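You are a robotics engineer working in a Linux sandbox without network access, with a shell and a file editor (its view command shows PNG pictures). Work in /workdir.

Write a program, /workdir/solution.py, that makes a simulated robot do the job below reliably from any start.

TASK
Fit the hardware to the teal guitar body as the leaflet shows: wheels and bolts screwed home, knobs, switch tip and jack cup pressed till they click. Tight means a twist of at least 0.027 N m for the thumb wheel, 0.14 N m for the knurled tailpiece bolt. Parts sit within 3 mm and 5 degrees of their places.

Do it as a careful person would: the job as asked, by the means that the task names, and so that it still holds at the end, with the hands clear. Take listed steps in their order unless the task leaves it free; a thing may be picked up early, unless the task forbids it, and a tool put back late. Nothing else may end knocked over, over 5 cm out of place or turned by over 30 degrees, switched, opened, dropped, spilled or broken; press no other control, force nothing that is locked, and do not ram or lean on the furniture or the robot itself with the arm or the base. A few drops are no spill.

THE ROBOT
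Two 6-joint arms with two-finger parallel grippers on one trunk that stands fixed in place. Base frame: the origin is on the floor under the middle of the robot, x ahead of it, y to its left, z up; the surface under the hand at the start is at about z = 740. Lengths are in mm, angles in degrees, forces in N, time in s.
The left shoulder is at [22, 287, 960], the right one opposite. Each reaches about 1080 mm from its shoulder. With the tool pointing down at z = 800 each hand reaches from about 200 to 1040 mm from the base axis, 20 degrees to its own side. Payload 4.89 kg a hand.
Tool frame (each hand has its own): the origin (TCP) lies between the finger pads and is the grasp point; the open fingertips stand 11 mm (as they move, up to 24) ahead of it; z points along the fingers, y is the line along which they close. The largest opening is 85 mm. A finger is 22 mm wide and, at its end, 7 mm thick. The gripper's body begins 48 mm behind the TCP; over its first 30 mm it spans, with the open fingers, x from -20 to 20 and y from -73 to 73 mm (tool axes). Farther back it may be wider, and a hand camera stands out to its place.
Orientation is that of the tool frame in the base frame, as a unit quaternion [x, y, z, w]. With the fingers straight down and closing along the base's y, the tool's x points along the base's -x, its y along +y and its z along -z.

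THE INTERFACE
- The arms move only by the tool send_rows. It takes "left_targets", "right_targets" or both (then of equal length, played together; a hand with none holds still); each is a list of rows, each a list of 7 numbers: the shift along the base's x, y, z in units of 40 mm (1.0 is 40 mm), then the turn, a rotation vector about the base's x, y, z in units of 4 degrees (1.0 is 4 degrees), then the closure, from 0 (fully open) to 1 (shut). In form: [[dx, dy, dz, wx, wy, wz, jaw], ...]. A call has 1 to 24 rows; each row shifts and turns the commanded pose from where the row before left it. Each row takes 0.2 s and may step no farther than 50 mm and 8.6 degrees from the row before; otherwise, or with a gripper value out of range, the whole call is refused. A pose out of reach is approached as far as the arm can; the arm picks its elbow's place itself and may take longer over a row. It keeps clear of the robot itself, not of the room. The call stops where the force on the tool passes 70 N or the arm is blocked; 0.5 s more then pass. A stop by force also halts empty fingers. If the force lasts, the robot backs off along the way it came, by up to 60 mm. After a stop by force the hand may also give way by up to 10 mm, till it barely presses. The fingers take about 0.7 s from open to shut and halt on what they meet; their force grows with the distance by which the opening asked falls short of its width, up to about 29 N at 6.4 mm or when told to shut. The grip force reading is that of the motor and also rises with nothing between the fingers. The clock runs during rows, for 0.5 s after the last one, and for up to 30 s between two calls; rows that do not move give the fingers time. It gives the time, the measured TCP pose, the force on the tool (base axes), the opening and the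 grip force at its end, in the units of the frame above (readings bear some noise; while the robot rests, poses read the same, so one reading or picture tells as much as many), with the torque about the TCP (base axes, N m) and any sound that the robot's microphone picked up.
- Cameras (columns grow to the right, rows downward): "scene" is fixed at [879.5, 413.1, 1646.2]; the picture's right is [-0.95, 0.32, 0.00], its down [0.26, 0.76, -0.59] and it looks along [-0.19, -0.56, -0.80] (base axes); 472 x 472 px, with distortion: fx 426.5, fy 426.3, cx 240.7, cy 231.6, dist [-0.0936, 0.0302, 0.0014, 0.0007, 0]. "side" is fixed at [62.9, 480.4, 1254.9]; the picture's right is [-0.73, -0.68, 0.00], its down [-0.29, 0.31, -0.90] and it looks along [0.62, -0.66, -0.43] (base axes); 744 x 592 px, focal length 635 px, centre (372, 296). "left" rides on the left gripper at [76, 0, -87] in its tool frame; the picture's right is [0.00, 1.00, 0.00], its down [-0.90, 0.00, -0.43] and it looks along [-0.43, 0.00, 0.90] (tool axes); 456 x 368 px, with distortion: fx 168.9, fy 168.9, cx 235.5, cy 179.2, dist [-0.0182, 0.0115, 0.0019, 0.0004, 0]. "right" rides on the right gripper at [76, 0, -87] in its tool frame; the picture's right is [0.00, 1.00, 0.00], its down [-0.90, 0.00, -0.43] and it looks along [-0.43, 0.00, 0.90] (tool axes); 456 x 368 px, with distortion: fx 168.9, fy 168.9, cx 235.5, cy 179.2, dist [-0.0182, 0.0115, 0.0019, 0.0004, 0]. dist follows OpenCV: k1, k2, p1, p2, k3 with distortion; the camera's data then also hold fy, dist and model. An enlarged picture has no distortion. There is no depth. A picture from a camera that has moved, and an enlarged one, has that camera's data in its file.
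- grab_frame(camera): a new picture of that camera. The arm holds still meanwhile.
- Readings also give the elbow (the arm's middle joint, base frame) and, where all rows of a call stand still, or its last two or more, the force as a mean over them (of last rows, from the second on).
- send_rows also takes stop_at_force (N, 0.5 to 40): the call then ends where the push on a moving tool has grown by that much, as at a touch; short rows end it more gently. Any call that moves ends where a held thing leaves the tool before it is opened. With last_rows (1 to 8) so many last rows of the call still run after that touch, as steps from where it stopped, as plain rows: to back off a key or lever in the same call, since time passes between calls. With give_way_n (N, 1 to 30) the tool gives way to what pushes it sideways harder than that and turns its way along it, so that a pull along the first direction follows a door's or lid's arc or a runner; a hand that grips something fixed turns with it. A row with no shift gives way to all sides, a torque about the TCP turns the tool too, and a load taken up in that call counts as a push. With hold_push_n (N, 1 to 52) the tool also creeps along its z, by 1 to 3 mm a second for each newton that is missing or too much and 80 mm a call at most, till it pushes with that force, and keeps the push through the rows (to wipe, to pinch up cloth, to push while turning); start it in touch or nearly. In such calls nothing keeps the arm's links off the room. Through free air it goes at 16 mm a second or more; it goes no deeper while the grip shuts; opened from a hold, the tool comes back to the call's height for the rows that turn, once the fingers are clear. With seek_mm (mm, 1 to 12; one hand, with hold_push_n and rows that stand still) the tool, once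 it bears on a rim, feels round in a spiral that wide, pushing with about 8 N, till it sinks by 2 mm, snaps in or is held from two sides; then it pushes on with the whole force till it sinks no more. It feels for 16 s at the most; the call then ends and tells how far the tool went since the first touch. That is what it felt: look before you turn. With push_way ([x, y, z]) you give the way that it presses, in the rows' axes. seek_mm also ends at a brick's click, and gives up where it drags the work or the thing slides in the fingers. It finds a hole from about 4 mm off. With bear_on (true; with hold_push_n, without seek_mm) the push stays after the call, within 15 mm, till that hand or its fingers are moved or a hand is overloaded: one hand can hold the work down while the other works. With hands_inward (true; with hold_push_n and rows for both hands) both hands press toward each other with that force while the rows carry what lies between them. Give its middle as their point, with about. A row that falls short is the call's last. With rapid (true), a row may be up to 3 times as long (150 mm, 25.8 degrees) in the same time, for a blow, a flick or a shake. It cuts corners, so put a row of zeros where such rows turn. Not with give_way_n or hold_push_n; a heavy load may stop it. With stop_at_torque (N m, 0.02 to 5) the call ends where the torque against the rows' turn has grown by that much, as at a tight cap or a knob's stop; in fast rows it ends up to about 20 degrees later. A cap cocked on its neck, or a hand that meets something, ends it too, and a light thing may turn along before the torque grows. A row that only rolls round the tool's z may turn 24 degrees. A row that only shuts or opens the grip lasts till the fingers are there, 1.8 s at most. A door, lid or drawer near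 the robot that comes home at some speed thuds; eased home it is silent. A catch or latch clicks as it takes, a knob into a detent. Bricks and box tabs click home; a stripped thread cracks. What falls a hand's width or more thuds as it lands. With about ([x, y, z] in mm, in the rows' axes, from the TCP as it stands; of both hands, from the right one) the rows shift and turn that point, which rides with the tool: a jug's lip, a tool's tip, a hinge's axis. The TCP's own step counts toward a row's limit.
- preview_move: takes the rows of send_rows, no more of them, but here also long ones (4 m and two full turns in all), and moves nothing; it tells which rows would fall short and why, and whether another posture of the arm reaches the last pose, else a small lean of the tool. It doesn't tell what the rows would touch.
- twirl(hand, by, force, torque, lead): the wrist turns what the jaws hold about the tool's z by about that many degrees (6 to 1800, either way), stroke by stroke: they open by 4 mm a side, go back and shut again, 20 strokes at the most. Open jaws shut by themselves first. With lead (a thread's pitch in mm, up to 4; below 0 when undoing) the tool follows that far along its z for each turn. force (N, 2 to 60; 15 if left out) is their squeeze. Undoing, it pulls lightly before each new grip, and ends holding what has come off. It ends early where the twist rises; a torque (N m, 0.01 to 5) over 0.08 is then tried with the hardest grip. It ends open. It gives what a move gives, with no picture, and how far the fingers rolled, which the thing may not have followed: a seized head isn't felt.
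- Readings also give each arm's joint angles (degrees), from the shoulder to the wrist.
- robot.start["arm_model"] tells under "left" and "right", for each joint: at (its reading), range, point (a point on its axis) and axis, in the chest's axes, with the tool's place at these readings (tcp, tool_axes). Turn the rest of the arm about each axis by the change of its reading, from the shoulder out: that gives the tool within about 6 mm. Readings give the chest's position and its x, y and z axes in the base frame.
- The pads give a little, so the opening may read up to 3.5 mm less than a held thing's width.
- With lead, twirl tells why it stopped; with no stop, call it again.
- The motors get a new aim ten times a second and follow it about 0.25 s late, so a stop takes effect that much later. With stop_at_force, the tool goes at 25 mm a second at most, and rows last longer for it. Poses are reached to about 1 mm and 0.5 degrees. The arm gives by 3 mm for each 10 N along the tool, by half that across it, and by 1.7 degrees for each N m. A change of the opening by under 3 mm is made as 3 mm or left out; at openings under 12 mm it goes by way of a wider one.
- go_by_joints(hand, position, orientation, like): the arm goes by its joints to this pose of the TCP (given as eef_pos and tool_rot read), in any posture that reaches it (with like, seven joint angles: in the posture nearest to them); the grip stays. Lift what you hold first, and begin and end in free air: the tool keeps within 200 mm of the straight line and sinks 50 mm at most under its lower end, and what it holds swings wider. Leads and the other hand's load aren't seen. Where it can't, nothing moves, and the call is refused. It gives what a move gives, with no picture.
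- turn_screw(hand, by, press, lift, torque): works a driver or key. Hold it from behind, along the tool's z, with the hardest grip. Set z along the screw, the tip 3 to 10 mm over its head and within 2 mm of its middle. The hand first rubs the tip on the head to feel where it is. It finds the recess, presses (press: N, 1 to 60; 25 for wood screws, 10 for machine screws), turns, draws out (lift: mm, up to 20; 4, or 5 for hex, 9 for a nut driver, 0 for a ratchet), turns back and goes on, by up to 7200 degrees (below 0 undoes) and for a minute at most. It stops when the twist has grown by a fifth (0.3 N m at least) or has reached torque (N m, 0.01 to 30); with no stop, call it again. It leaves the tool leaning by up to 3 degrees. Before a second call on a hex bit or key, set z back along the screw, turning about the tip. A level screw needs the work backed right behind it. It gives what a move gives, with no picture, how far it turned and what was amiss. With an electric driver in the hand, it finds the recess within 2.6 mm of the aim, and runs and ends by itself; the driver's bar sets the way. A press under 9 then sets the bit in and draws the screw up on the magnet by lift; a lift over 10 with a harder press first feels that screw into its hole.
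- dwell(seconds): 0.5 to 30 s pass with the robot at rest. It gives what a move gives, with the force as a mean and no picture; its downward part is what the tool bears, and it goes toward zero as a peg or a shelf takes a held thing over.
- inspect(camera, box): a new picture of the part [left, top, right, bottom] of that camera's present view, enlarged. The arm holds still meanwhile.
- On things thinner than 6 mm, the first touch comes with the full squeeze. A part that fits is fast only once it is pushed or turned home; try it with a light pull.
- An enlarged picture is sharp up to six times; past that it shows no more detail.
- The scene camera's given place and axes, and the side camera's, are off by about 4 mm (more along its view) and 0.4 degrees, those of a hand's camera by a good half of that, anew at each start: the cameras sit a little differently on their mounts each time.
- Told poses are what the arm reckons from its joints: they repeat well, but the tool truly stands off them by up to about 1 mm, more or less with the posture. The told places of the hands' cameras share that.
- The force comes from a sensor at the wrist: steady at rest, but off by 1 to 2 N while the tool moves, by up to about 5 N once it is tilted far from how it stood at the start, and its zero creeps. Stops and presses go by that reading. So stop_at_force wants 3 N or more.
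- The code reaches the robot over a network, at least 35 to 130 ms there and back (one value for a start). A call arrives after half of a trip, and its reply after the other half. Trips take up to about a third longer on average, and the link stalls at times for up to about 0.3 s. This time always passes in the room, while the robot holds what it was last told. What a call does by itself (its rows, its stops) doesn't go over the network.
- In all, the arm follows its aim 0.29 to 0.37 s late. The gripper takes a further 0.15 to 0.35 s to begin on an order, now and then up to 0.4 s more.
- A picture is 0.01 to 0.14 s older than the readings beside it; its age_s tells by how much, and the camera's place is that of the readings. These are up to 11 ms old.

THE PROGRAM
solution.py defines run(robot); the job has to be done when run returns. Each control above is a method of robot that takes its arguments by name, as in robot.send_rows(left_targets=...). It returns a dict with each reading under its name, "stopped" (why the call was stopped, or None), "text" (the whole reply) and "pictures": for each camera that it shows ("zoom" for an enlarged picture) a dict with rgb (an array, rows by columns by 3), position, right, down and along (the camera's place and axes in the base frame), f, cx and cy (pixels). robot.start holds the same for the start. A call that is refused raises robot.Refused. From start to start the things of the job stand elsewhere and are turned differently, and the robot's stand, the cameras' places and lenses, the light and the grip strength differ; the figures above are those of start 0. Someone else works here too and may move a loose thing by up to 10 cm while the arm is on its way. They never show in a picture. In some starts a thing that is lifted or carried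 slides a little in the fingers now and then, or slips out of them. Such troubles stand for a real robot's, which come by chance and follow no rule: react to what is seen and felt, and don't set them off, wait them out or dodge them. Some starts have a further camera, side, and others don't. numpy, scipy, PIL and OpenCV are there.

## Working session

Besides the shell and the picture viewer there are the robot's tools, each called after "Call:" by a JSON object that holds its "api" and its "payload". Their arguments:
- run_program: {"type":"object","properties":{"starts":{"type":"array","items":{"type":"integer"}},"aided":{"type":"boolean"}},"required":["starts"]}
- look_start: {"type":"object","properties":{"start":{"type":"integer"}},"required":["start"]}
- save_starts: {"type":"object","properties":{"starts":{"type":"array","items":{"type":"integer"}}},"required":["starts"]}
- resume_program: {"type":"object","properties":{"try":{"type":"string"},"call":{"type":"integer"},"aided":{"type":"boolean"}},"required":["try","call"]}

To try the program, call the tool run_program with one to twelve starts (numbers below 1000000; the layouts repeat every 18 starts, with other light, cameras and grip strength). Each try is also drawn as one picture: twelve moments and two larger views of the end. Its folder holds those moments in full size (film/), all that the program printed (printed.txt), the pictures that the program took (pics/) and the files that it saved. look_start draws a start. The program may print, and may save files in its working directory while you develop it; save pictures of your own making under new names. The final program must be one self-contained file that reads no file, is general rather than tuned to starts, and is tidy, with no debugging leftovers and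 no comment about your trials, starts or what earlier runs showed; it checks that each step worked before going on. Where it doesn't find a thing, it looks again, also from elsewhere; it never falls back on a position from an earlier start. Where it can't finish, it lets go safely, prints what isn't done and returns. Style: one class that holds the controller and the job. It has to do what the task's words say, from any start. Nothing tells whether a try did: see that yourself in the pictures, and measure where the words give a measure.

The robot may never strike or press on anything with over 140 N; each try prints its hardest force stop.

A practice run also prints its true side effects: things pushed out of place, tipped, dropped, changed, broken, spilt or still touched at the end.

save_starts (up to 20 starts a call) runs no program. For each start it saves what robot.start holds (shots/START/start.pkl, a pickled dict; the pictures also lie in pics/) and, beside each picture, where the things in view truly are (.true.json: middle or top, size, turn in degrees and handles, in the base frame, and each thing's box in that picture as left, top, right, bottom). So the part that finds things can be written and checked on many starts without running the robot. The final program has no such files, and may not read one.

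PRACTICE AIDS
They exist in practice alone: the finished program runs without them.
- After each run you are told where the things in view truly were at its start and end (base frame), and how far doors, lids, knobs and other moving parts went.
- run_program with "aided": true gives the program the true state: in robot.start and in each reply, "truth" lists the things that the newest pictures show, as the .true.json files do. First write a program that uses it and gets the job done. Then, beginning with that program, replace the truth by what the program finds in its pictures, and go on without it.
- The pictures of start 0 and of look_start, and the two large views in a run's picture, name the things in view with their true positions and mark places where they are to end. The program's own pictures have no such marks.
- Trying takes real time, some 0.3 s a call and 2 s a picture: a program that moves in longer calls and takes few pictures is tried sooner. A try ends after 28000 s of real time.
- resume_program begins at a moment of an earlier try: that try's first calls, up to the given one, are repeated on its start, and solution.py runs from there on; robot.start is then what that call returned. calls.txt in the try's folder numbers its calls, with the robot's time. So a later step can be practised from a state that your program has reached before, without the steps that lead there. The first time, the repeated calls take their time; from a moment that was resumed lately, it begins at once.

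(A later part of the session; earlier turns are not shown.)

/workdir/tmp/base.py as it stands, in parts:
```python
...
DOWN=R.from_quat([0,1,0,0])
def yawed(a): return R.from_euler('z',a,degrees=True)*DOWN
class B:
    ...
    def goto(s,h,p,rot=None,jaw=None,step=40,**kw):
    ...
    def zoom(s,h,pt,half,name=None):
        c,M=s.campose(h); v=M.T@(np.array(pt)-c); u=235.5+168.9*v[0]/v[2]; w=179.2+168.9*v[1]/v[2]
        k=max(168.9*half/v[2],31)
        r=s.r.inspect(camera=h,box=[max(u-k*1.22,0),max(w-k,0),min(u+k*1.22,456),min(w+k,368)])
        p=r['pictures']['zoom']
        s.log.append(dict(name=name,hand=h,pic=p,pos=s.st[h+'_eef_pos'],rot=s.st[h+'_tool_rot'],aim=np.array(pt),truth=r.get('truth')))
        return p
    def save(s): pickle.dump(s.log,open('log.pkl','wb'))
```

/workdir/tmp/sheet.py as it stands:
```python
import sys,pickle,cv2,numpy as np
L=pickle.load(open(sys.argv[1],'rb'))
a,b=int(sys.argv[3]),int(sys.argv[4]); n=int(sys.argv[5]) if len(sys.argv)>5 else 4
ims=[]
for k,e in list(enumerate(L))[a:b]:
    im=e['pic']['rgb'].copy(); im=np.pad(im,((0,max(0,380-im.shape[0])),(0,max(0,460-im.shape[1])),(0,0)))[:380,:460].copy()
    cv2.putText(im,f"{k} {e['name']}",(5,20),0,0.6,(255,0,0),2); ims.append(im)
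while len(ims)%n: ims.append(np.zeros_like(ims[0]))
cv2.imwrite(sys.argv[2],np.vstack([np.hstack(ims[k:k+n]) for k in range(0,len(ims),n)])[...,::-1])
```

View /workdir/tmp/a.png

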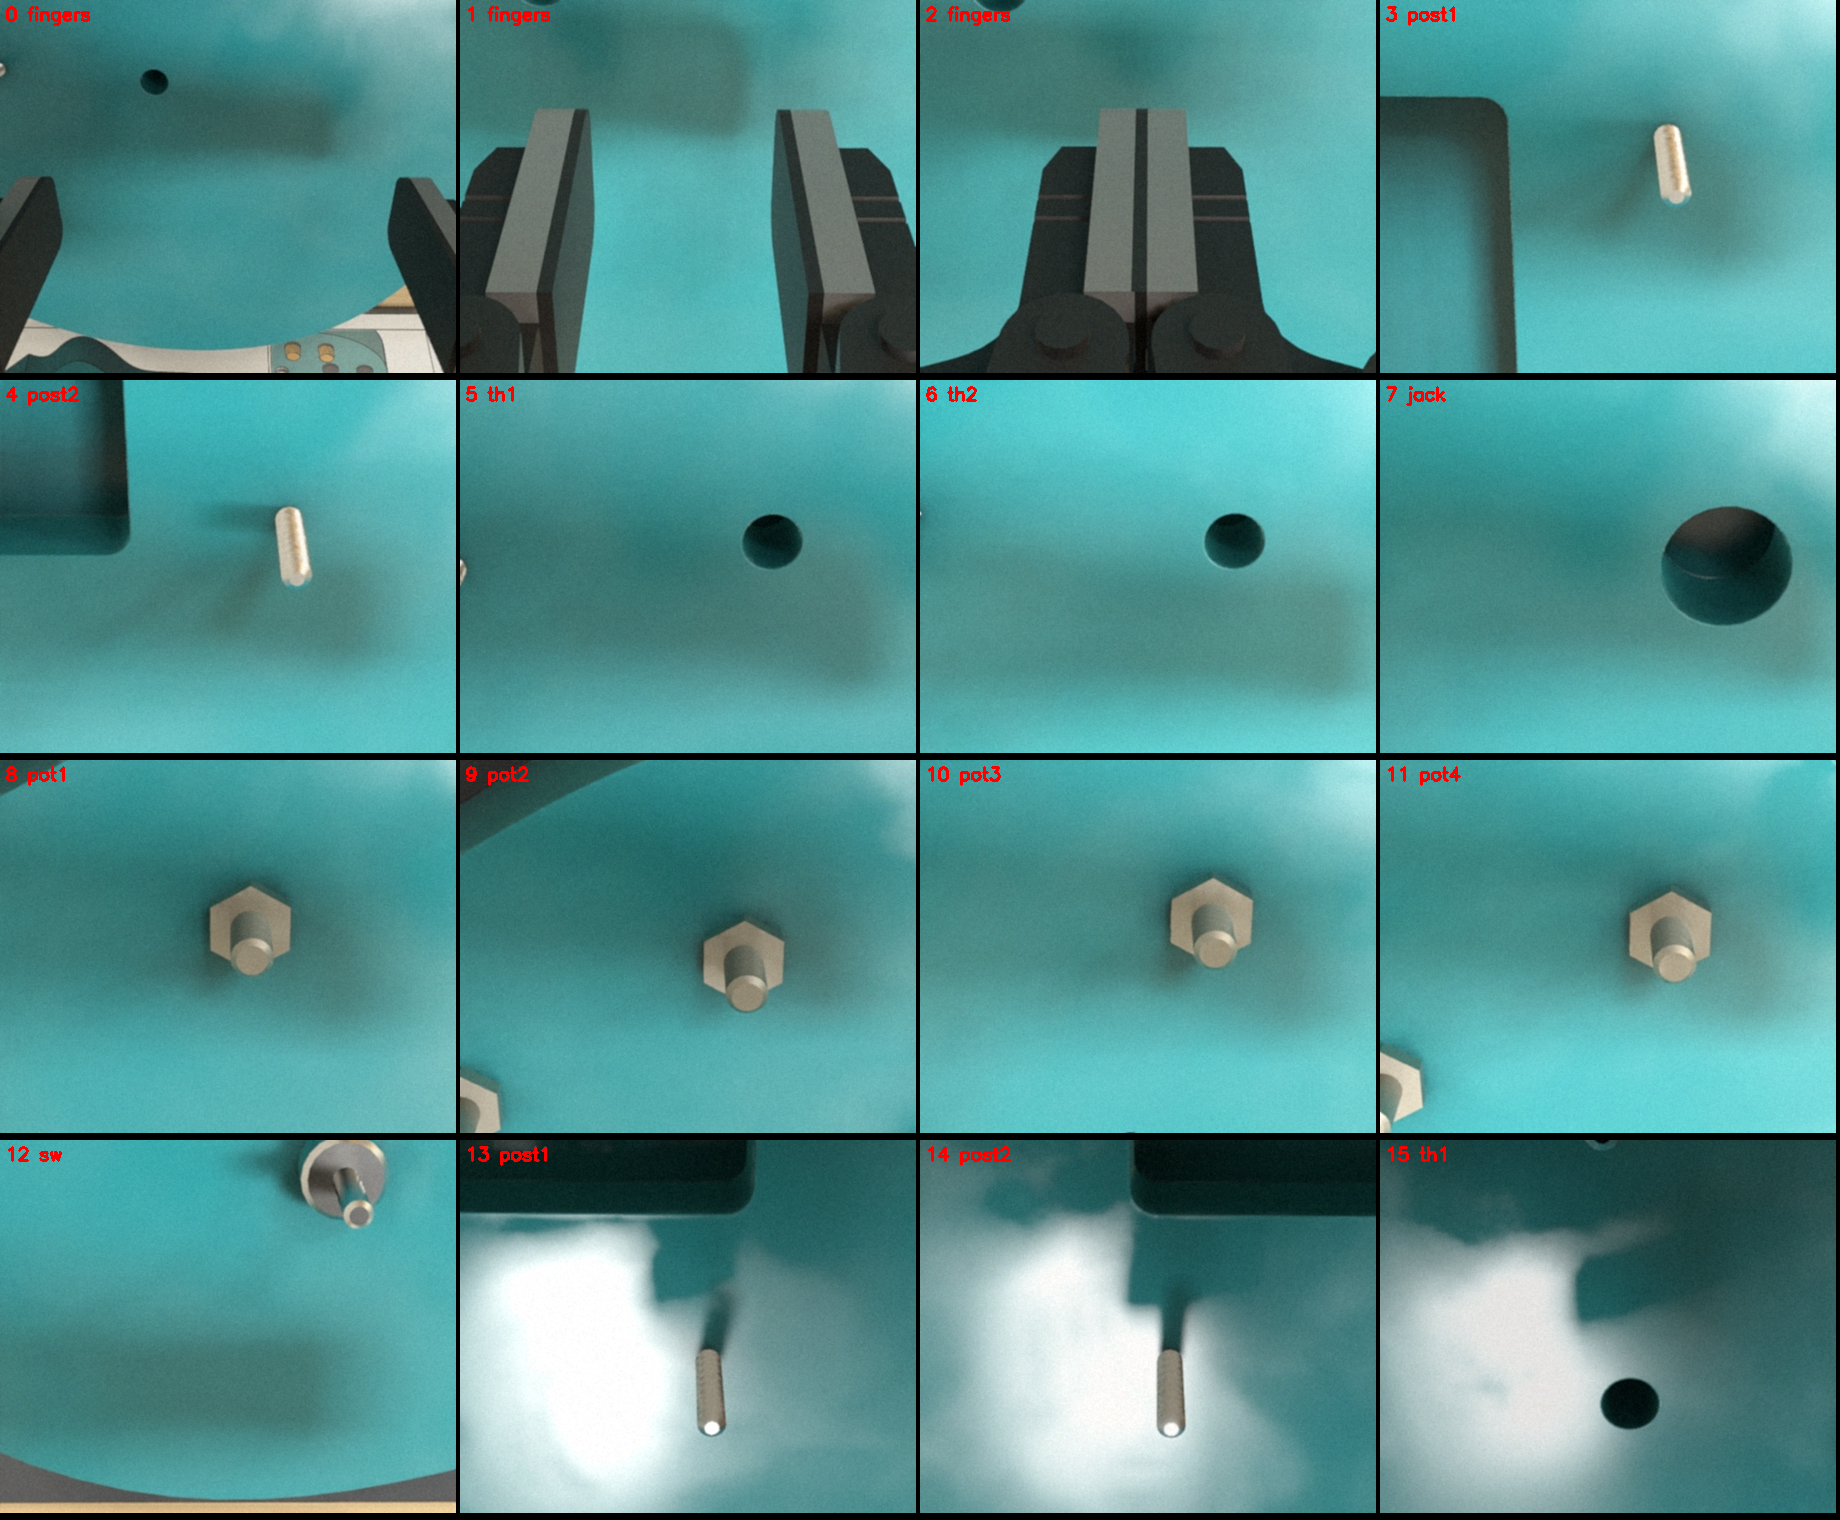

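```bash
mkdir -p /workdir/src; cd /workdir; cat > tmp/vis0.py <<'E'
import numpy as np, cv2
from types import SimpleNamespace as NS
from scipy.spatial.transform import Rotation as R
from scipy.spatial import ConvexHull
from scipy.optimize import least_squares
def frame(p=(0,0,0),rot=(0,0,0)):
    T=np.eye(4); T[:3,:3]=R.from_rotvec(rot,degrees=True).as_matrix(); T[:3,3]=p; return T
def app(T,P): return np.asarray(P,float)@T[:3,:3].T+T[:3,3]
def mkview(p,fix=np.eye(4)):
    T=np.eye(4); T[:3,:3]=R.from_matrix(np.array([p['right'],p['down'],p['along']]).T).as_matrix(); T[:3,3]=p['position']
    lab=cv2.GaussianBlur(cv2.cvtColor(p['rgb'].astype(np.float32)/255,cv2.COLOR_RGB2Lab),(0,0),1.0)
    return NS(told=T,T=T@fix,f=p['f'],c=np.array([p['cx'],p['cy']]),lab=lab,rgb=p['rgb'])
def proj(v,P):
    Q=(np.asarray(P,float)-v.T[:3,3])@v.T[:3,:3]; return Q[...,:2]/Q[...,2:]*v.f+v.c
def onplane(v,uv,z):
    d=np.concatenate([(np.asarray(uv,float)-v.c)/v.f,np.ones(np.shape(uv)[:-1]+(1,))],-1)@v.T[:3,:3].T
    return v.T[:3,3]+d*((z-v.T[2,3])/d[...,2])[...,None]
def sample(img,uv): return cv2.remap(img,uv[...,0].astype(np.float32),uv[...,1].astype(np.float32),cv2.INTER_LINEAR,borderMode=cv2.BORDER_REPLICATE)
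def edgepts(v,P,Tn,reach):
    uv=proj(v,P); t=proj(v,P+Tn*.01)-uv; t/=np.linalg.norm(t,axis=1,keepdims=True); n=np.c_[t[:,1],-t[:,0]]
    s=np.arange(-reach-1,reach+1.01,.5)
    prof=sum(sample(v.lab,uv[:,None]+n[:,None]*s[None,:,None]+k*t[:,None]) for k in(-1.5,0,1.5))/3
    g=np.linalg.norm(prof[:,2:]-prof[:,:-2],axis=2); s=s[1:-1]
    k=np.argmax(g[:,1:-1],1)+1; i=np.arange(len(k)); a,b,c=g[i,k-1],g[i,k],g[i,k+1]
    d=s[k]+.5*np.clip(.5*(a-c)/np.minimum(a-2*b+c,-1e-6),-1,1)
    return uv+n*d[:,None],n,b
def circ(c,r,n=60):
    a=np.arange(n)*2*np.pi/n; return np.array(c)+r*np.c_[np.cos(a),np.sin(a),0*a],np.c_[-np.sin(a),np.cos(a),0*a]
E
cat > tmp/cal0.py <<'E'
import pickle,sys; sys.path.insert(0,'tmp')
from vis0 import *
L=pickle.load(open('runs/006_start2/log.pkl','rb'))
obs=[]
for e in L:
    if e['name'] in('th1','th2','jack'):
        v=mkview(e['pic']); Lc=v.lab[...,0]
        m=(Lc<np.percentile(Lc,60)*.45).astype(np.uint8)
        n,lb,stt,cen=cv2.connectedComponentsWithStats(m)
        r=9 if e['name']=='jack' else 4.2
        best=min(range(1,n),key=lambda k:abs(np.log(stt[k,4]/(np.pi*r*r*45*.9)))+np.linalg.norm(cen[k]-[228,186])/200)
        c=onplane(v,cen[best],785)
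        for reach in(12,5,3):
            P,T=circ(c,r); q,nn,g=edgepts(v,P,T,reach); Q=onplane(v,q,785)[:,:2]
            s=least_squares(lambda x:np.linalg.norm(Q-x[:2],axis=1)-x[2],[c[0],c[1],r],loss='cauchy',f_scale=.1); c=np.r_[s.x[:2],785]; r=s.x[2]
        print(e['name'],np.round(c,2),round(r,2),np.round(np.median(abs(s.fun)),3),np.round(e['pic']['right'],1))
        obs.append((e['name'],v,q))
names=['th1','th2','jack']
def res(x,per=False):
    fix=frame(x[:3],x[3:6]); out=[]
    for n,v,q in obs:
        k=names.index(n); v.T=v.told@fix
        Q=onplane(v,q,785)[:,:2]; d=Q-x[6+3*k:8+3*k]; out.append(np.linalg.norm(d,axis=1)-x[8+3*k])
        if per: print(n,np.round(2*np.mean(d/np.linalg.norm(d,axis=1)[:,None]*np.clip(out[-1],-.5,.5)[:,None],0),2))
    return np.r_[np.concatenate(out),x[:3]*.03,x[3:6]*.3]
s=least_squares(res,[0]*6+[719,-79,4.2,801,-79,4.2,715,0,9],loss='soft_l1',f_scale=.2); print(np.round(s.x,2)); res(s.x,True)
pickle.dump(frame(s.x[:3],s.x[3:6]),open('tmp/fix2.pkl','wb'))
E
python3 tmp/cal0.py
```

```text
th1 [720.15 -75.23 785.  ] 4.27 0.016 [0. 1. 0.]
th2 [802.18 -75.37 785.  ] 4.27 0.015 [-0.  1. -0.]
jack [715.84   6.91 785.  ] 9.58 0.024 [-0.  1.  0.]
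th1 [719.43 -73.07 785.  ] 4.38 0.014 [-1.  0. -0.]
th2 [801.32 -73.22 785.  ] 4.43 0.012 [-1.  0.  0.]
jack [715.42   9.1  785.  ] 9.68 0.029 [-1.  0. -0.]
th1 [717.79 -76.21 785.  ] 4.3 0.02 [ 1. -0. -0.]
th2 [799.76 -76.39 785.  ] 4.29 0.019 [ 1.  0. -0.]
jack [714.8   11.97 785.  ] 9.63 0.196 [ 1. -0.  0.]
[-3.7000e-01 -3.1400e+00  1.4736e+02  2.0000e-02 -3.0000e-02  0.0000e+00
  7.2312e+02 -8.7520e+01  6.3000e-01  8.0443e+02 -8.7940e+01  7.1000e-01
  7.1458e+02 -1.0480e+01  5.0000e-02]
th1 [-0.  0.]
th2 [ 0. -0.]
jack [-0.    0.02]
th1 [0. 0.]
th2 [0. 0.]
jack [ 0.01 -0.01]
th1 [ 0. -0.]
th2 [ 0. -0.]
jack [-0.01 -0.01]
```

```bash
cd /workdir; python3 - <<'E'
s=open('tmp/cal0.py').read()
s=s.replace("for reach in(12,5,3):","for reach in(30,12,12,5,3):")
s=s.replace("out.append(np.linalg.norm(d,axis=1)-x[8+3*k])","out.append((np.linalg.norm(d,axis=1)-x[8+3*k])*135/(v.T[2,3]-785))")
s=s.replace("[719,-79,4.2,801,-79,4.2,715,0,9]","[719,-75,4.2,801,-75,4.2,715,7,9.5]").replace("x[:3]*.03,x[3:6]*.3","x[:3]*.1,x[3:6]*1")
open('tmp/cal0.py','w').write("import numpy as np; np.set_printoptions(suppress=True)\n"+s)
E
python3 tmp/cal0.py; python3 tmp/sheet.py runs/006_start2/log.pkl tmp/a.png 16 32
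```

```text
th1 [720.15 -75.23 785.  ] 4.27 0.019 [0. 1. 0.]
th2 [802.18 -75.37 785.  ] 4.27 0.015 [-0.  1. -0.]
jack [715.84   6.91 785.  ] 9.58 0.025 [-0.  1.  0.]
th1 [719.42 -73.07 785.  ] 4.38 0.011 [-1.  0. -0.]
th2 [801.32 -73.22 785.  ] 4.43 0.012 [-1.  0.  0.]
jack [715.42   9.1  785.  ] 9.68 0.03 [-1.  0. -0.]
th1 [717.79 -76.21 785.  ] 4.3 0.02 [ 1. -0. -0.]
th2 [799.75 -76.39 785.  ] 4.29 0.02 [ 1.  0. -0.]
jack [714.03  10.86 785.  ] 8.71 0.101 [ 1. -0.  0.]
[ -0.4   -2.11  19.99  -0.23   0.49  -0.04 719.22 -76.35   3.72 801.05
 -76.49   3.74 714.44   5.32   8.29]
th1 [0.06 0.07]
th2 [0.05 0.14]
jack [-0.08 -0.08]
th1 [0.   0.06]
th2 [-0.02  0.03]
jack [ 0.07 -0.24]
th1 [-0.07 -0.14]
th2 [-0.03 -0.18]
jack [0.04 0.53]
```

View /workdir/tmp/a.png

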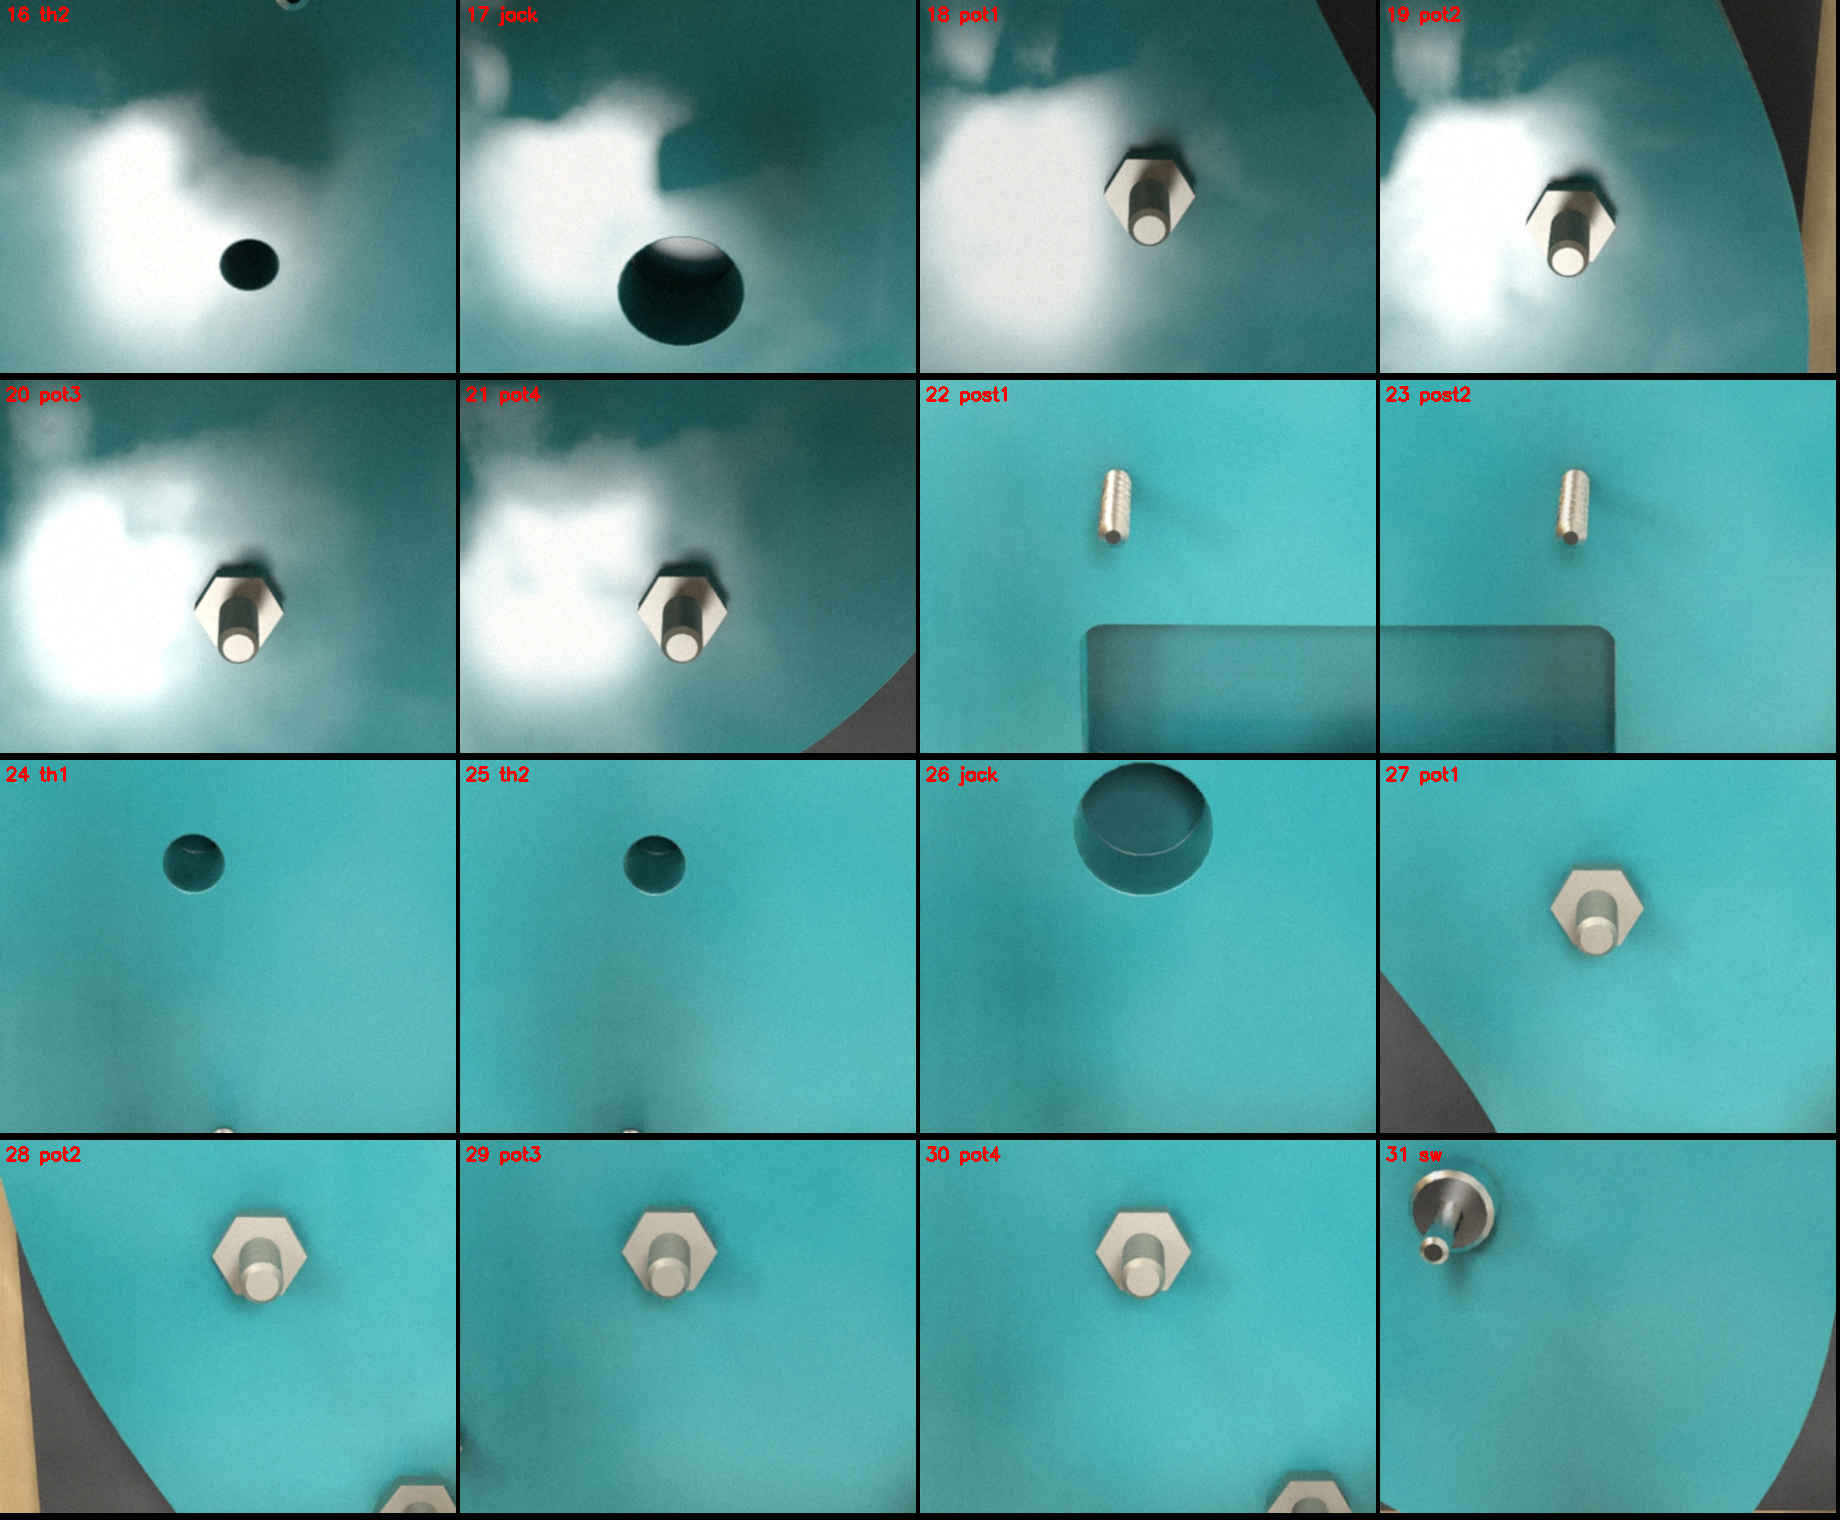

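```bash
cd /workdir; cat > src/10_geometry.py <<'E'
"""Fits the hardware to the teal guitar body in the leaflet's order.

Lengths are mm and angles degrees. A pose is a 4 x 4 matrix in the base frame.
"""
import itertools
from types import SimpleNamespace

import cv2
import numpy as np
from scipy.optimize import least_squares
from scipy.spatial import ConvexHull
from scipy.spatial.transform import Rotation

UP = np.array([0.0, 0.0, 1.0])
inv = np.linalg.inv
norm = np.linalg.norm


# ---------------------------------------------------------------- geometry

def frame(place=(0, 0, 0), turn=(0, 0, 0)):
    """Pose from a place and a rotation vector."""
    pose = np.eye(4)
    pose[:3, :3] = cv2.Rodrigues(np.radians(np.asarray(turn, float)))[0]
    pose[:3, 3] = place
    return pose


def upright(place, yaw=0.0):
    return frame(place, (0, 0, yaw))


def tool_pose(place, yaw=0.0, tilt=0.0):
    """Fingers down, closing level; a positive tilt lifts the hand's camera."""
    return upright(place, yaw) @ frame(turn=(0, 180 + tilt, 0))


def tool_angles(pose):
    """Yaw, tilt and sideways lean of a tool pose."""
    return Rotation.from_matrix(pose[:3, :3] @ np.diag([-1.0, 1.0, -1.0])).as_euler("ZYX", degrees=True)


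def shifted(pose, shift):
    return frame(shift) @ pose


def raised(pose, height):
    return shifted(pose, UP * height)


def apply(pose, points):
    return np.asarray(points, float) @ pose[:3, :3].T + pose[:3, 3]


def turn_between(start, end):
    """Rotation vector, in base axes, that takes one pose's axes to another's."""
    return Rotation.from_matrix(end[:3, :3] @ start[:3, :3].T).as_rotvec(degrees=True)


def heading(vector):
    return np.degrees(np.arctan2(vector[1], vector[0]))


def lean(pose):
    return np.degrees(np.arccos(np.clip(pose[2, 2], -1, 1)))


def wrap(angle, period=360):
    return (angle + period / 2) % period - period / 2


def unit(vectors):
    return vectors / np.maximum(norm(vectors, axis=-1, keepdims=True), 1e-9)


def arm_chain(model, angles):
    """Tool pose, joint points and joint axes, in the chest's axes, at these joint angles."""
    moved, points, axes = np.eye(4), [], []
    for point, axis, change in zip(model["point"], model["axis"], np.subtract(angles, model["at"])):
        points.append(apply(moved, point))
        axes.append(moved[:3, :3] @ axis)
        moved = moved @ frame(point, np.multiply(axis, change)) @ frame(np.negative(point))
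    tool = frame(model["tcp"])
    tool[:3, :3] = np.transpose(model["tool_axes"])
    return moved @ tool, np.array(points), np.array(axes)


def arm_solve(model, target):
    """Joint angles and joint points for a tool pose in the chest's axes, or None."""
    angles = np.array(model["at"], float)
    low, high = np.transpose(model["range"])
    for _ in range(40):
        tool, points, axes = arm_chain(model, angles)
        error = np.r_[target[:3, 3] - tool[:3, 3], np.radians(turn_between(tool, target)) * 200]
        if norm(error) < 0.5:
            return angles, points
        jacobian = np.c_[np.cross(axes, tool[:3, 3] - points), axes * 200].T
        step = np.degrees(np.linalg.solve(jacobian.T @ jacobian + 30 * np.eye(len(angles)), jacobian.T @ error))
        angles = np.clip(angles + step * min(1, 30 / abs(step).max()), low, high)
    return None
E
cat > src/20_shapes.py <<'E'


# ---------------------------------------------------------------- shapes

def outline(core, radius, spacing):
    """Points round a convex core (point, line or polygon) grown by a radius: (core points, normals)."""
    core = np.asarray(core, float)
    sides = np.roll(core, -1, axis=0) - core
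    facing = np.arctan2(-sides[:, 0], sides[:, 1])
    bases, angles = [], []
    for k, corner in enumerate(core):
        sweep = (facing[k] - facing[k - 1]) % (2 * np.pi) or 2 * np.pi
        count = max(int(sweep * radius / spacing), int(sweep * 2.6)) if radius else 0
        angles += list(facing[k - 1] + sweep * (np.arange(count) + 0.5) / max(count, 1))
        bases += [corner] * count
        count = int(norm(sides[k]) / spacing)
        angles += [facing[k]] * count
        bases += [corner + sides[k] * (i + 0.5) / count for i in range(count)]
    return np.array(bases), np.c_[np.cos(angles), np.sin(angles)]


def ring(core, radius, height, spacing):
    """Points and tangents of a level outline."""
    bases, normals = outline(core, radius, spacing)
    level = np.zeros(len(bases))
    return np.c_[bases + radius * normals, level + height], np.c_[-normals[:, 1], normals[:, 0], level]


def dot(x=0.0, y=0.0):
    return [(x, y)]


def box(half_x, half_y, x=0.0, y=0.0):
    return [(x + half_x, y + half_y), (x - half_x, y + half_y), (x - half_x, y - half_y), (x + half_x, y - half_y)]


def bar(half_length):
    return [(half_length, 0), (-half_length, 0)]


def hexagon(across, x=0.0, y=0.0):
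    return [(x + across / 3 ** 0.5 * np.cos(a), y + across / 3 ** 0.5 * np.sin(a)) for a in np.arange(6) * np.pi / 3]


def hull(core, profile):
    """Half spaces of a convex solid."""
    around = np.exp(1j * np.arange(24) * np.pi / 12)
    points = [(x + r * a.real, y + r * a.imag, z) for x, y in core for r, z, *_ in profile for a in around]
    return np.unique(ConvexHull(points).equations.round(4), axis=0)


def shape(solids, marks=(), spacing=0.7):
    """A thing's model.

    solids: (core, profile), a profile being (radius, height, shows as an edge) from the bottom up;
    marks: (core, radius, height) of holes and spots on its level faces.
    """
    rings = [ring(core, r, z, spacing) for core, profile in solids for r, z, edge in profile if edge]
    rings += [ring(core, r, z, spacing) for core, r, z in marks]
    return SimpleNamespace(solids=solids, spacing=spacing, hulls=[hull(*solid) for solid in solids],
                           points=np.vstack([points for points, _ in rings]),
                           tangents=np.vstack([tangents for _, tangents in rings]))


def hidden(points, eye, planes, slack):
    """Which points a convex solid, shrunk by slack, hides from the eye."""
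    at_point = points @ planes[:, :3].T + planes[:, 3] + slack
    change = eye @ planes[:, :3].T + planes[:, 3] + slack - at_point
    crossing = -at_point / np.where(abs(change) < 1e-9, 1e-9, change)
    enter = np.where(change <= -1e-9, crossing, 0).max(axis=1)
    leave = np.where(change > -1e-9, crossing, 1).min(axis=1)
    return enter < leave


def visible_edges(model, eye):
    """Points and tangents of the model's edges and contours as seen from the eye (its own frame)."""
    points, tangents = [model.points], [model.tangents]
    for core, profile in model.solids:
        for (r0, z0, _), (r1, z1, _) in zip(profile, profile[1:]):
            count = int(np.hypot(r1 - r0, z1 - z0) / model.spacing)
            if count < 2:
                continue
            for corner in np.asarray(core, float):
                to_eye = eye[:2] - corner
                cosine = (r0 + (r1 - r0) / (z1 - z0) * (eye[2] - z0)) / max(norm(to_eye), 1e-6)
                for side in (-1, 1) if abs(cosine) < 1 else ():
                    angle = np.arctan2(to_eye[1], to_eye[0]) + side * np.arccos(cosine)
                    normal = np.array([np.cos(angle), np.sin(angle)])
                    if corner @ normal >= max(np.dot(core, normal)) - 1e-6:
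                        low, high = np.r_[corner + r0 * normal, z0], np.r_[corner + r1 * normal, z1]
                        points.append(low + np.outer((np.arange(count) + 0.5) / count, high - low))
                        tangents.append(np.tile(unit(high - low), (count, 1)))
    points, tangents = np.vstack(points), np.vstack(tangents)
    seen = np.ones(len(points), bool)
    for planes in model.hulls:
        seen &= ~hidden(points, eye, planes, 0.05)
    return points[seen], tangents[seen]
E
cat > src/30_vision.py <<'E'


# ---------------------------------------------------------------- vision

def make_view(rgb, pose, focal, centre, screens=()):
    """A picture with its camera; screens are the half spaces of solids that hide things in it."""
    lab = cv2.GaussianBlur(cv2.cvtColor(rgb.astype(np.float32) / 255, cv2.COLOR_RGB2Lab), (0, 0), 1.0)
    return SimpleNamespace(rgb=rgb, lab=lab, pose=pose, focal=focal, centre=np.array(centre), screens=screens,
                           size=np.array(rgb.shape[1::-1]), slopes=None)


def project(view, points):
    local = (np.asarray(points, float) - view.pose[:3, 3]) @ view.pose[:3, :3]
    return local[..., :2] / np.maximum(local[..., 2:], 1.0) * view.focal + view.centre


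def on_plane(view, pixels, height):
    """Where the rays of these pixels meet a level plane."""
    flat = (np.asarray(pixels, float) - view.centre) / view.focal
    rays = np.concatenate([flat, np.ones(flat.shape[:-1] + (1,))], axis=-1) @ view.pose[:3, :3].T
    return view.pose[:3, 3] + rays * (height - view.pose[2, 3]) / rays[..., 2:]


def sample(image, pixels):
    return cv2.remap(image, pixels.astype(np.float32), None, cv2.INTER_LINEAR, borderMode=cv2.BORDER_REPLICATE)


def in_sight(view, points):
    pixels = project(view, points)
    seen = np.all((pixels > 3) & (pixels < view.size - 4), axis=-1)
    for planes in view.screens:
        seen &= ~hidden(points, view.pose[:3, 3], planes, -0.6)
    return seen


def edges_in_view(view, model, pose):
    """The model's edge points that the view shows, with their pixels and their normals there."""
    local, tangents = visible_edges(model, apply(inv(pose), view.pose[:3, 3]))
    seen = in_sight(view, apply(pose, local))
    local, tangents = local[seen], tangents[seen]
    pixels = project(view, apply(pose, local))
    along = unit(project(view, apply(pose, local + 0.01 * tangents)) - pixels)
    return local, pixels, np.c_[along[:, 1], -along[:, 0]]


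def match_edges(view, pixels, normals, reach):
    """For each edge point, the offset (px) along its normal to the picture's edge, and how clear that is."""
    steps = np.arange(-reach - 1, reach + 1.01, 0.5)
    line = pixels[:, None] + normals[:, None] * steps[None, :, None]
    along = normals[:, None, ::-1] * (-1.5, 1.5)
    before, middle, after = (sample(view.lab, line + k * along) for k in (-1, 0, 1))
    profile = (before + middle + after) / 3
    slope = norm((profile[:, 2:] - profile[:, :-2]) * COLOUR_WEIGHT, axis=2)
    askew = norm((after - before) * COLOUR_WEIGHT, axis=2)[:, 2:-2] / 3
    left, peak, right, steps = slope[:, :-2], slope[:, 1:-1], slope[:, 2:], steps[2:-2]
    excess = np.maximum(peak - askew - EDGE_NOISE, 0)
    clarity = np.where((peak >= left) & (peak > right), excess / (excess + EDGE_CLEAR), 0)
    best = np.arange(len(pixels)), np.argmax(clarity * np.exp(-0.7 * (steps / reach) ** 2), axis=1)
    bend = np.minimum(left[best] - 2 * peak[best] + right[best], -1e-6)
    return steps[best[1]] + np.clip(0.25 * (left[best] - right[best]) / bend, -0.5, 0.5), clarity[best]


def support(views, model, pose):
    """How well the pictures bear out the model's edges at this pose, from 0 to 1."""
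    scores = []
    for view in views:
        _, pixels, normals = edges_in_view(view, model, pose)
        if len(pixels):
            offsets, clarity = match_edges(view, pixels, normals, 2)
            scores += list(np.minimum(clarity * 1.5, 1) * np.exp(-0.5 * (offsets / 1.3) ** 2))
    return np.sum(scores) / max(len(scores), 15)


def refine(views, model, pose, spread, reaches=(6, 4, 3, 2, 2)):
    """Fits the model's edges to the pictures'. spread: the pose's play in its own six axes."""
    start, change = pose, np.zeros(6)
    free = np.flatnonzero(spread)
    prior = np.diag(1 / np.asarray(spread, float)[free] ** 2)
    for reach in reaches:
        rows, offsets, clarity = [], [], []
        for view in views:
            local, pixels, normals = edges_in_view(view, model, pose)
            if len(local):
                nudged = [start @ frame(*(change + 0.01 * np.eye(6)[k]).reshape(2, 3)) for k in free]
                rows.append(np.transpose([((project(view, apply(other, local)) - pixels) * normals).sum(axis=1) * 100
                                          for other in nudged]))
                for collected, found in zip((offsets, clarity), match_edges(view, pixels, normals, reach)):
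                    collected.append(found)
        if not rows:
            break
        rows, offsets, clarity = np.vstack(rows), np.concatenate(offsets), np.concatenate(clarity)
        step = np.zeros(len(free))
        for _ in range(5):
            weights = 0.3 * clarity / (1 + ((offsets - rows @ step) / (0.35 * reach)) ** 2) ** 2
            step = np.linalg.solve(rows.T * weights @ rows + prior, rows.T * weights @ offsets - prior @ change[free])
        change[free] += step
        pose = start @ frame(*change.reshape(2, 3))
    return pose


def edge_maps(view):
    """Clarity of the picture's edges for each of twelve directions."""
    if view.slopes is None:
        across, down = (cv2.Sobel(view.lab, cv2.CV_32F, *order, scale=1 / 8) * COLOUR_WEIGHT.astype(np.float32)
                        for order in ((1, 0), (0, 1)))
        slopes = [norm(across * np.float32(np.cos(a)) + down * np.float32(np.sin(a)), axis=2)
                  for a in np.arange(12) * np.pi / 12]
        excess = [np.maximum(slopes[k] - 1.5 * slopes[k - 6] - EDGE_NOISE, 0) for k in range(12)]
        view.slopes = np.array([cv2.dilate(e / (e + EDGE_CLEAR), np.ones((2, 2))) for e in excess])
    return view.slopes


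def scan(view, model, poses, radius, keep=4):
    """The most promising of these poses when slid by up to radius in their level plane."""
    maps, found = edge_maps(view), []
    for pose in poses:
        _, pixels, normals = edges_in_view(view, model, pose)
        if len(pixels) < 15:
            continue
        thin = slice(None, None, len(pixels) // 160 + 1)
        bins = np.round(np.arctan2(normals[thin, 1], normals[thin, 0]) * 12 / np.pi).astype(int) % 12
        middle = project(view, pose[:3, 3])
        span = int(radius * view.focal / norm(pose[:3, 3] - view.pose[:3, 3])) + 1
        score = np.zeros((2 * span + 1, 2 * span + 1), np.float32)
        for k, (u, v) in zip(bins, np.round(pixels[thin]).astype(int)):
            top, left = max(span - v, 0), max(span - u, 0)
            patch = maps[k, max(v - span, 0):v + span + 1, max(u - span, 0):u + span + 1]
            score[top:top + patch.shape[0], left:left + patch.shape[1]] += patch
        for _ in range(keep):
            v, u = np.unravel_index(score.argmax(), score.shape)
            place = on_plane(view, middle + (u - span, v - span), pose[2, 3])
            found.append((score[v, u] / len(bins), shifted(pose, place - pose[:3, 3])))
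            cv2.circle(score, (int(u), int(v)), 4, 0, -1)
    return [pose for _, pose in sorted(found, key=lambda pair: -pair[0])[:keep]]


def locate(views, model, poses, radius, spread, keep=4):
    """Best fit near the given poses, as (pose, support)."""
    fits = [refine(views, model, pose, spread) for pose in scan(views[0], model, poses, radius, keep)]
    return max(((pose, support(views, model, pose)) for pose in fits), key=lambda fit: fit[1], default=(poses[0], 0.0))
E
cat > src/25_models.py <<'E'


COLOUR_WEIGHT = np.array([1.0, 1.5, 1.5])
EDGE_NOISE, EDGE_CLEAR = 0.5, 2.0

SHAPES = {
    "wheel": shape([(dot(), [(9.9, 0, 1), (9.9, 4.4, 0), (9.4, 5, 1)])], [(dot(), 2.3, 5)]),
    "bolt": shape([(dot(), [(3.9, 0, 1), (3.9, 22, 0)]), (dot(), [(9.9, 22, 1), (9.9, 30.2, 0), (9.2, 31, 1)])]),
    "knob": shape([(dot(), [(12.5, 0, 1), (12.5, 2, 0)]), (dot(), [(11.8, 2, 0), (11.2, 15.3, 0), (10.5, 16, 1)])]),
    "ring": shape([(dot(), [(17.5, 0, 1), (17.5, 2, 1)])], [(dot(), 6.2, 2)]),
    "tip": shape([(dot(), [(4.2, 0, 1), (6, 14, 0), (5.5, 16, 0), (3.5, 18, 1)])], [(dot(), 2, 0)]),
    "cup": shape([(dot(), [(9.3, 0, 1), (9.3, 15, 0)]), (dot(), [(14, 15, 1), (14, 17.3, 0), (13.3, 18, 1)])], [(dot(), 3.2, 22)]),
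    "pickup": shape([(box(38.5, 13.5), [(4, 0, 1), (4, 27, 1), (3, 28, 0)])], [(dot(x), 2.3, 28) for x in np.arange(-25, 26, 10)], 1.5),
    "bridge": shape([(bar(37.5), [(6.5, 0, 1), (6.5, 10, 1)])], [(dot(x), 2.6, 10) for x in (-37, 37)], 1.0),
    "tailpiece": shape([(bar(42), [(9, 0, 1), (9, 13, 1)])], [(dot(x), 4.6, 13) for x in (-41, 41)], 1.0),
}
E
cat tmp/base.py > solution.py; cat >> solution.py <<'E'
def run(robot):
    b=B(robot); b.show=lambda *a:None
    T=robot.start['truth']
    def get(n): return [x for x in T if x['name']==n]
    t=get('jack cup')[0]['centre']
    C=np.array([t[0]-75,t[1]-292.5,785.])
    def view(h,P,yaw,tilt,d,half,name):
        rot=R.from_euler('ZY',[yaw,tilt],degrees=True)*DOWN
        p0,r0=b.pose(h); y0=(r0*DOWN.inv()).as_euler('ZYX',degrees=True)[0]
        if abs(y0-yaw)>120: b.goto(h,p0,yawed((y0+yaw)/2))
        b.goto(h,np.array(P)+rot.apply([-5,0,-d]),rot)
        b.rows(h,[[0,0,0,0,0,0,0]]*2)
        b.zoom(h,P,half,name)
        r=robot.dwell(seconds=.5); b.log[-1]['after']=r[h+'_eef_pos']
    r=robot.inspect(camera='left',box=[100,100,300,300]); print(r.keys())
    b.goto('right',[450,-350,1050],DOWN)
    for yaw,tilt,d in((0,0,45),(70,0,45),(-70,0,45),(0,-25,70),(0,25,45),(0,0,120)):
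        view('left',C+[-45,179,0],yaw,tilt,d,22,'jack')
    b.goto('left',[700,100,900],DOWN)
    for n,name in(('cream switch ring','ring'),('cream switch tip','tip'),('thumb wheel','wheel'),('jack cup','cup'),('knurled tailpiece bolt','bolt'),('orange ribbed knob','knob')):
        P=np.array(sorted(get(n),key=lambda x:x['centre'][0])[0]['centre'])
        for yaw,tilt,d in((0,0,45),(-80,20,45),(0,-35,70)):
            view('left',P,yaw,tilt,d,22,name)
    b.goto('left',[500,420,1050],DOWN)
    h='right'
    for yaw,tilt,d in((0,0,45),(70,0,45),(-70,0,45),(0,-25,70),(0,25,45),(0,0,120)):
        view(h,C+[-45,179,0],yaw,tilt,d,22,'jack')
    for n,P,half in(('th',[0,97,0],50),('posts',[0,54,8],50),('cav1',[0,15,0],50),('cav2',[0,-83,0],50),('sw',[90,-148,10],22),('pot1',[-102,34,6],22)):
        for yaw,tilt,d in((0,0,60),(-70,0,60),(0,-30,70)):
            view(h,C+P,yaw,tilt,d,half,n)
    b.goto(h,C+[0,-100,150],DOWN)
    for n,name in(('cream pickup','pickup'),('six-saddle bridge','bridge'),('tailpiece','tailpiece')):
        P=np.array(sorted(get(n),key=lambda x:x['centre'][0])[0]['centre'])
        for yaw,tilt,d in((-90,-25,130),(-60,-35,130)):
            view(h,P,yaw,tilt,d,50,name)
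    b.save()
E
python3 - <<'E'
import pickle,numpy as np
exec(open('/workdir/src/10_geometry.py').read())
s=pickle.load(open('/workdir/shots/4/start.pkl','rb'))
m=s['arm_model']['right']
import time
for P in ([800,-593,754],[565,-589,746],[680,-618,746]):
  for yaw,tilt,d in((-90,-25,130),(-60,-35,130)):
    T=tool_pose(P,yaw,tilt)@frame([-5,0,-d]); t=time.time(); r=arm_solve(m,shifted(T,[0,0,-960])); print(T[:3,3].round(),r[0].round(),r[1][4].round(),time.time()-t)
s=pickle.load(open('/workdir/shots/0/start.pkl','rb'))
m=s['arm_model']['right']
for P in([687.6,-422.2,966.3],[590.8,-428.2,860.9]):
    r=arm_solve(m,shifted(tool_pose(P),[0,0,-960])); print(r[0].round(),r[1][3:5].round())
E
```

```text
[ 800. -543.  874.] [-12.  42.   0.  77. 125. 114.  77.] [ 676. -544.  124.] 0.0024890899658203125
[ 765. -532.  863.] [-11.  37.   0.  99. 160. 115.  43.] [ 581. -518.   60.] 0.0013468265533447266
[ 565. -539.  866.] [-17.  18.   0. 121. 146. 114.  71.] [ 433. -528.  112.] 0.0014958381652832031
[ 530. -528.  855.] [-18.  18.   0. 138. 183. 113.  37.] [ 337. -502.   48.] 0.001367330551147461
[ 680. -568.  866.] [-17.  30.   0. 101. 138. 114.  72.] [ 549. -559.  112.] 0.0014636516571044922
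[ 645. -557.  855.] [-17.  27.   0. 120. 174. 113.  37.] [ 453. -532.   48.] 0.0015614032745361328
[-13.  21.   0.  92. 112.  90. -13.] [[ 208. -446.  398.]
 [ 562. -524.  248.]]
[-16.  17.   0. 115. 132.  90. -15.] [[ 181. -446.  407.]
 [ 461. -524.  143.]]
```

Call:
{"api": "run_program", "payload": {"starts": [4], "aided": true}}

```text
start 4: the program ran to its end; ended at 279 s after 223 calls; force stops 0; side effects: none; picture: runs/007_start4/film.png
truly, at the start (base frame, mm): cream pickup middle [929.0, -605.0, 754.0], turned 153.0 degrees; cream pickup middle [800.0, -593.0, 754.0], turned -7.0 degrees; six-saddle bridge middle [565.0, -589.0, 746.0], turned -120.0 degrees; tailpiece middle [680.0, -618.0, 746.0], turned -96.0 degrees; cream switch ring middle [682.0, 45.0, 765.0], turned -90.0 degrees; thumb wheel middle [730.0, 70.0, 766.0], turned -90.0 degrees; knurled tailpiece bolt middle [845.0, 70.0, 758.0], turned -90.0 degrees; orange ribbed knob middle [580.0, 122.0, 748.0], turned 134.0 degrees; black ribbed knob middle [571.0, 57.0, 748.0], turned -80.0 degrees; thumb wheel middle [730.0, 20.0, 766.0], turned -90.0 degrees; knurled tailpiece bolt middle [845.0, 20.0, 758.0], turned -90.0 degrees; orange ribbed knob middle [800.0, 136.0, 748.0], turned -98.0 degrees; black ribbed knob middle [748.0, 140.0, 748.0], turned 171.0 degrees; cream switch tip middle [670.0, 22.0, 761.0], turned -136.0 degrees; jack cup middle [785.0, 20.0, 759.0], turned -90.0 degrees; black lead middle [619.0, 216.0, 743.0]
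truly, at the end (base frame, mm): cream pickup middle [929.0, -605.0, 754.0], turned 153.0 degrees; cream pickup middle [800.0, -593.0, 754.0], turned -7.0 degrees; six-saddle bridge middle [565.0, -589.0, 746.0], turned -120.0 degrees; tailpiece middle [680.0, -618.0, 746.0], turned -96.0 degrees; cream switch ring middle [682.0, 45.0, 765.0], turned -90.0 degrees; thumb wheel middle [730.0, 70.0, 766.0], turned -90.0 degrees; knurled tailpiece bolt middle [845.0, 70.0, 758.0], turned -90.0 degrees; orange ribbed knob middle [580.0, 122.0, 748.0], turned 134.0 degrees; black ribbed knob middle [571.0, 57.0, 748.0], turned -80.0 degrees; thumb wheel middle [730.0, 20.0, 766.0], turned -90.0 degrees; knurled tailpiece bolt middle [845.0, 20.0, 758.0], turned -90.0 degrees; orange ribbed knob middle [800.0, 136.0, 748.0], turned -98.0 degrees; black ribbed knob middle [748.0, 140.0, 748.0], turned 171.0 degrees; cream switch tip middle [670.0, 22.0, 761.0], turned -136.0 degrees; jack cup middle [785.0, 20.0, 759.0], turned -90.0 degrees; teal guitar body middle [710.0, -272.0, 775.0], turned -90.0 degrees
dict_keys(['stopped', 'text', '1.85 times; it has an f, cx and cy of its own', 'truth', 'pictures'])
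```

```bash
cd /workdir; cat runs/007_start4/printed.txt | cut -c1-600; python3 tmp/sheet.py runs/007_start4/log.pkl tmp/a.png 6 24 5;  python3 tmp/sheet.py runs/007_start4/log.pkl tmp/b.png 30 54 5
```

```text
dict_keys(['stopped', 'text', '1.85 times; it has an f, cx and cy of its own', 'truth', 'pictures'])
```

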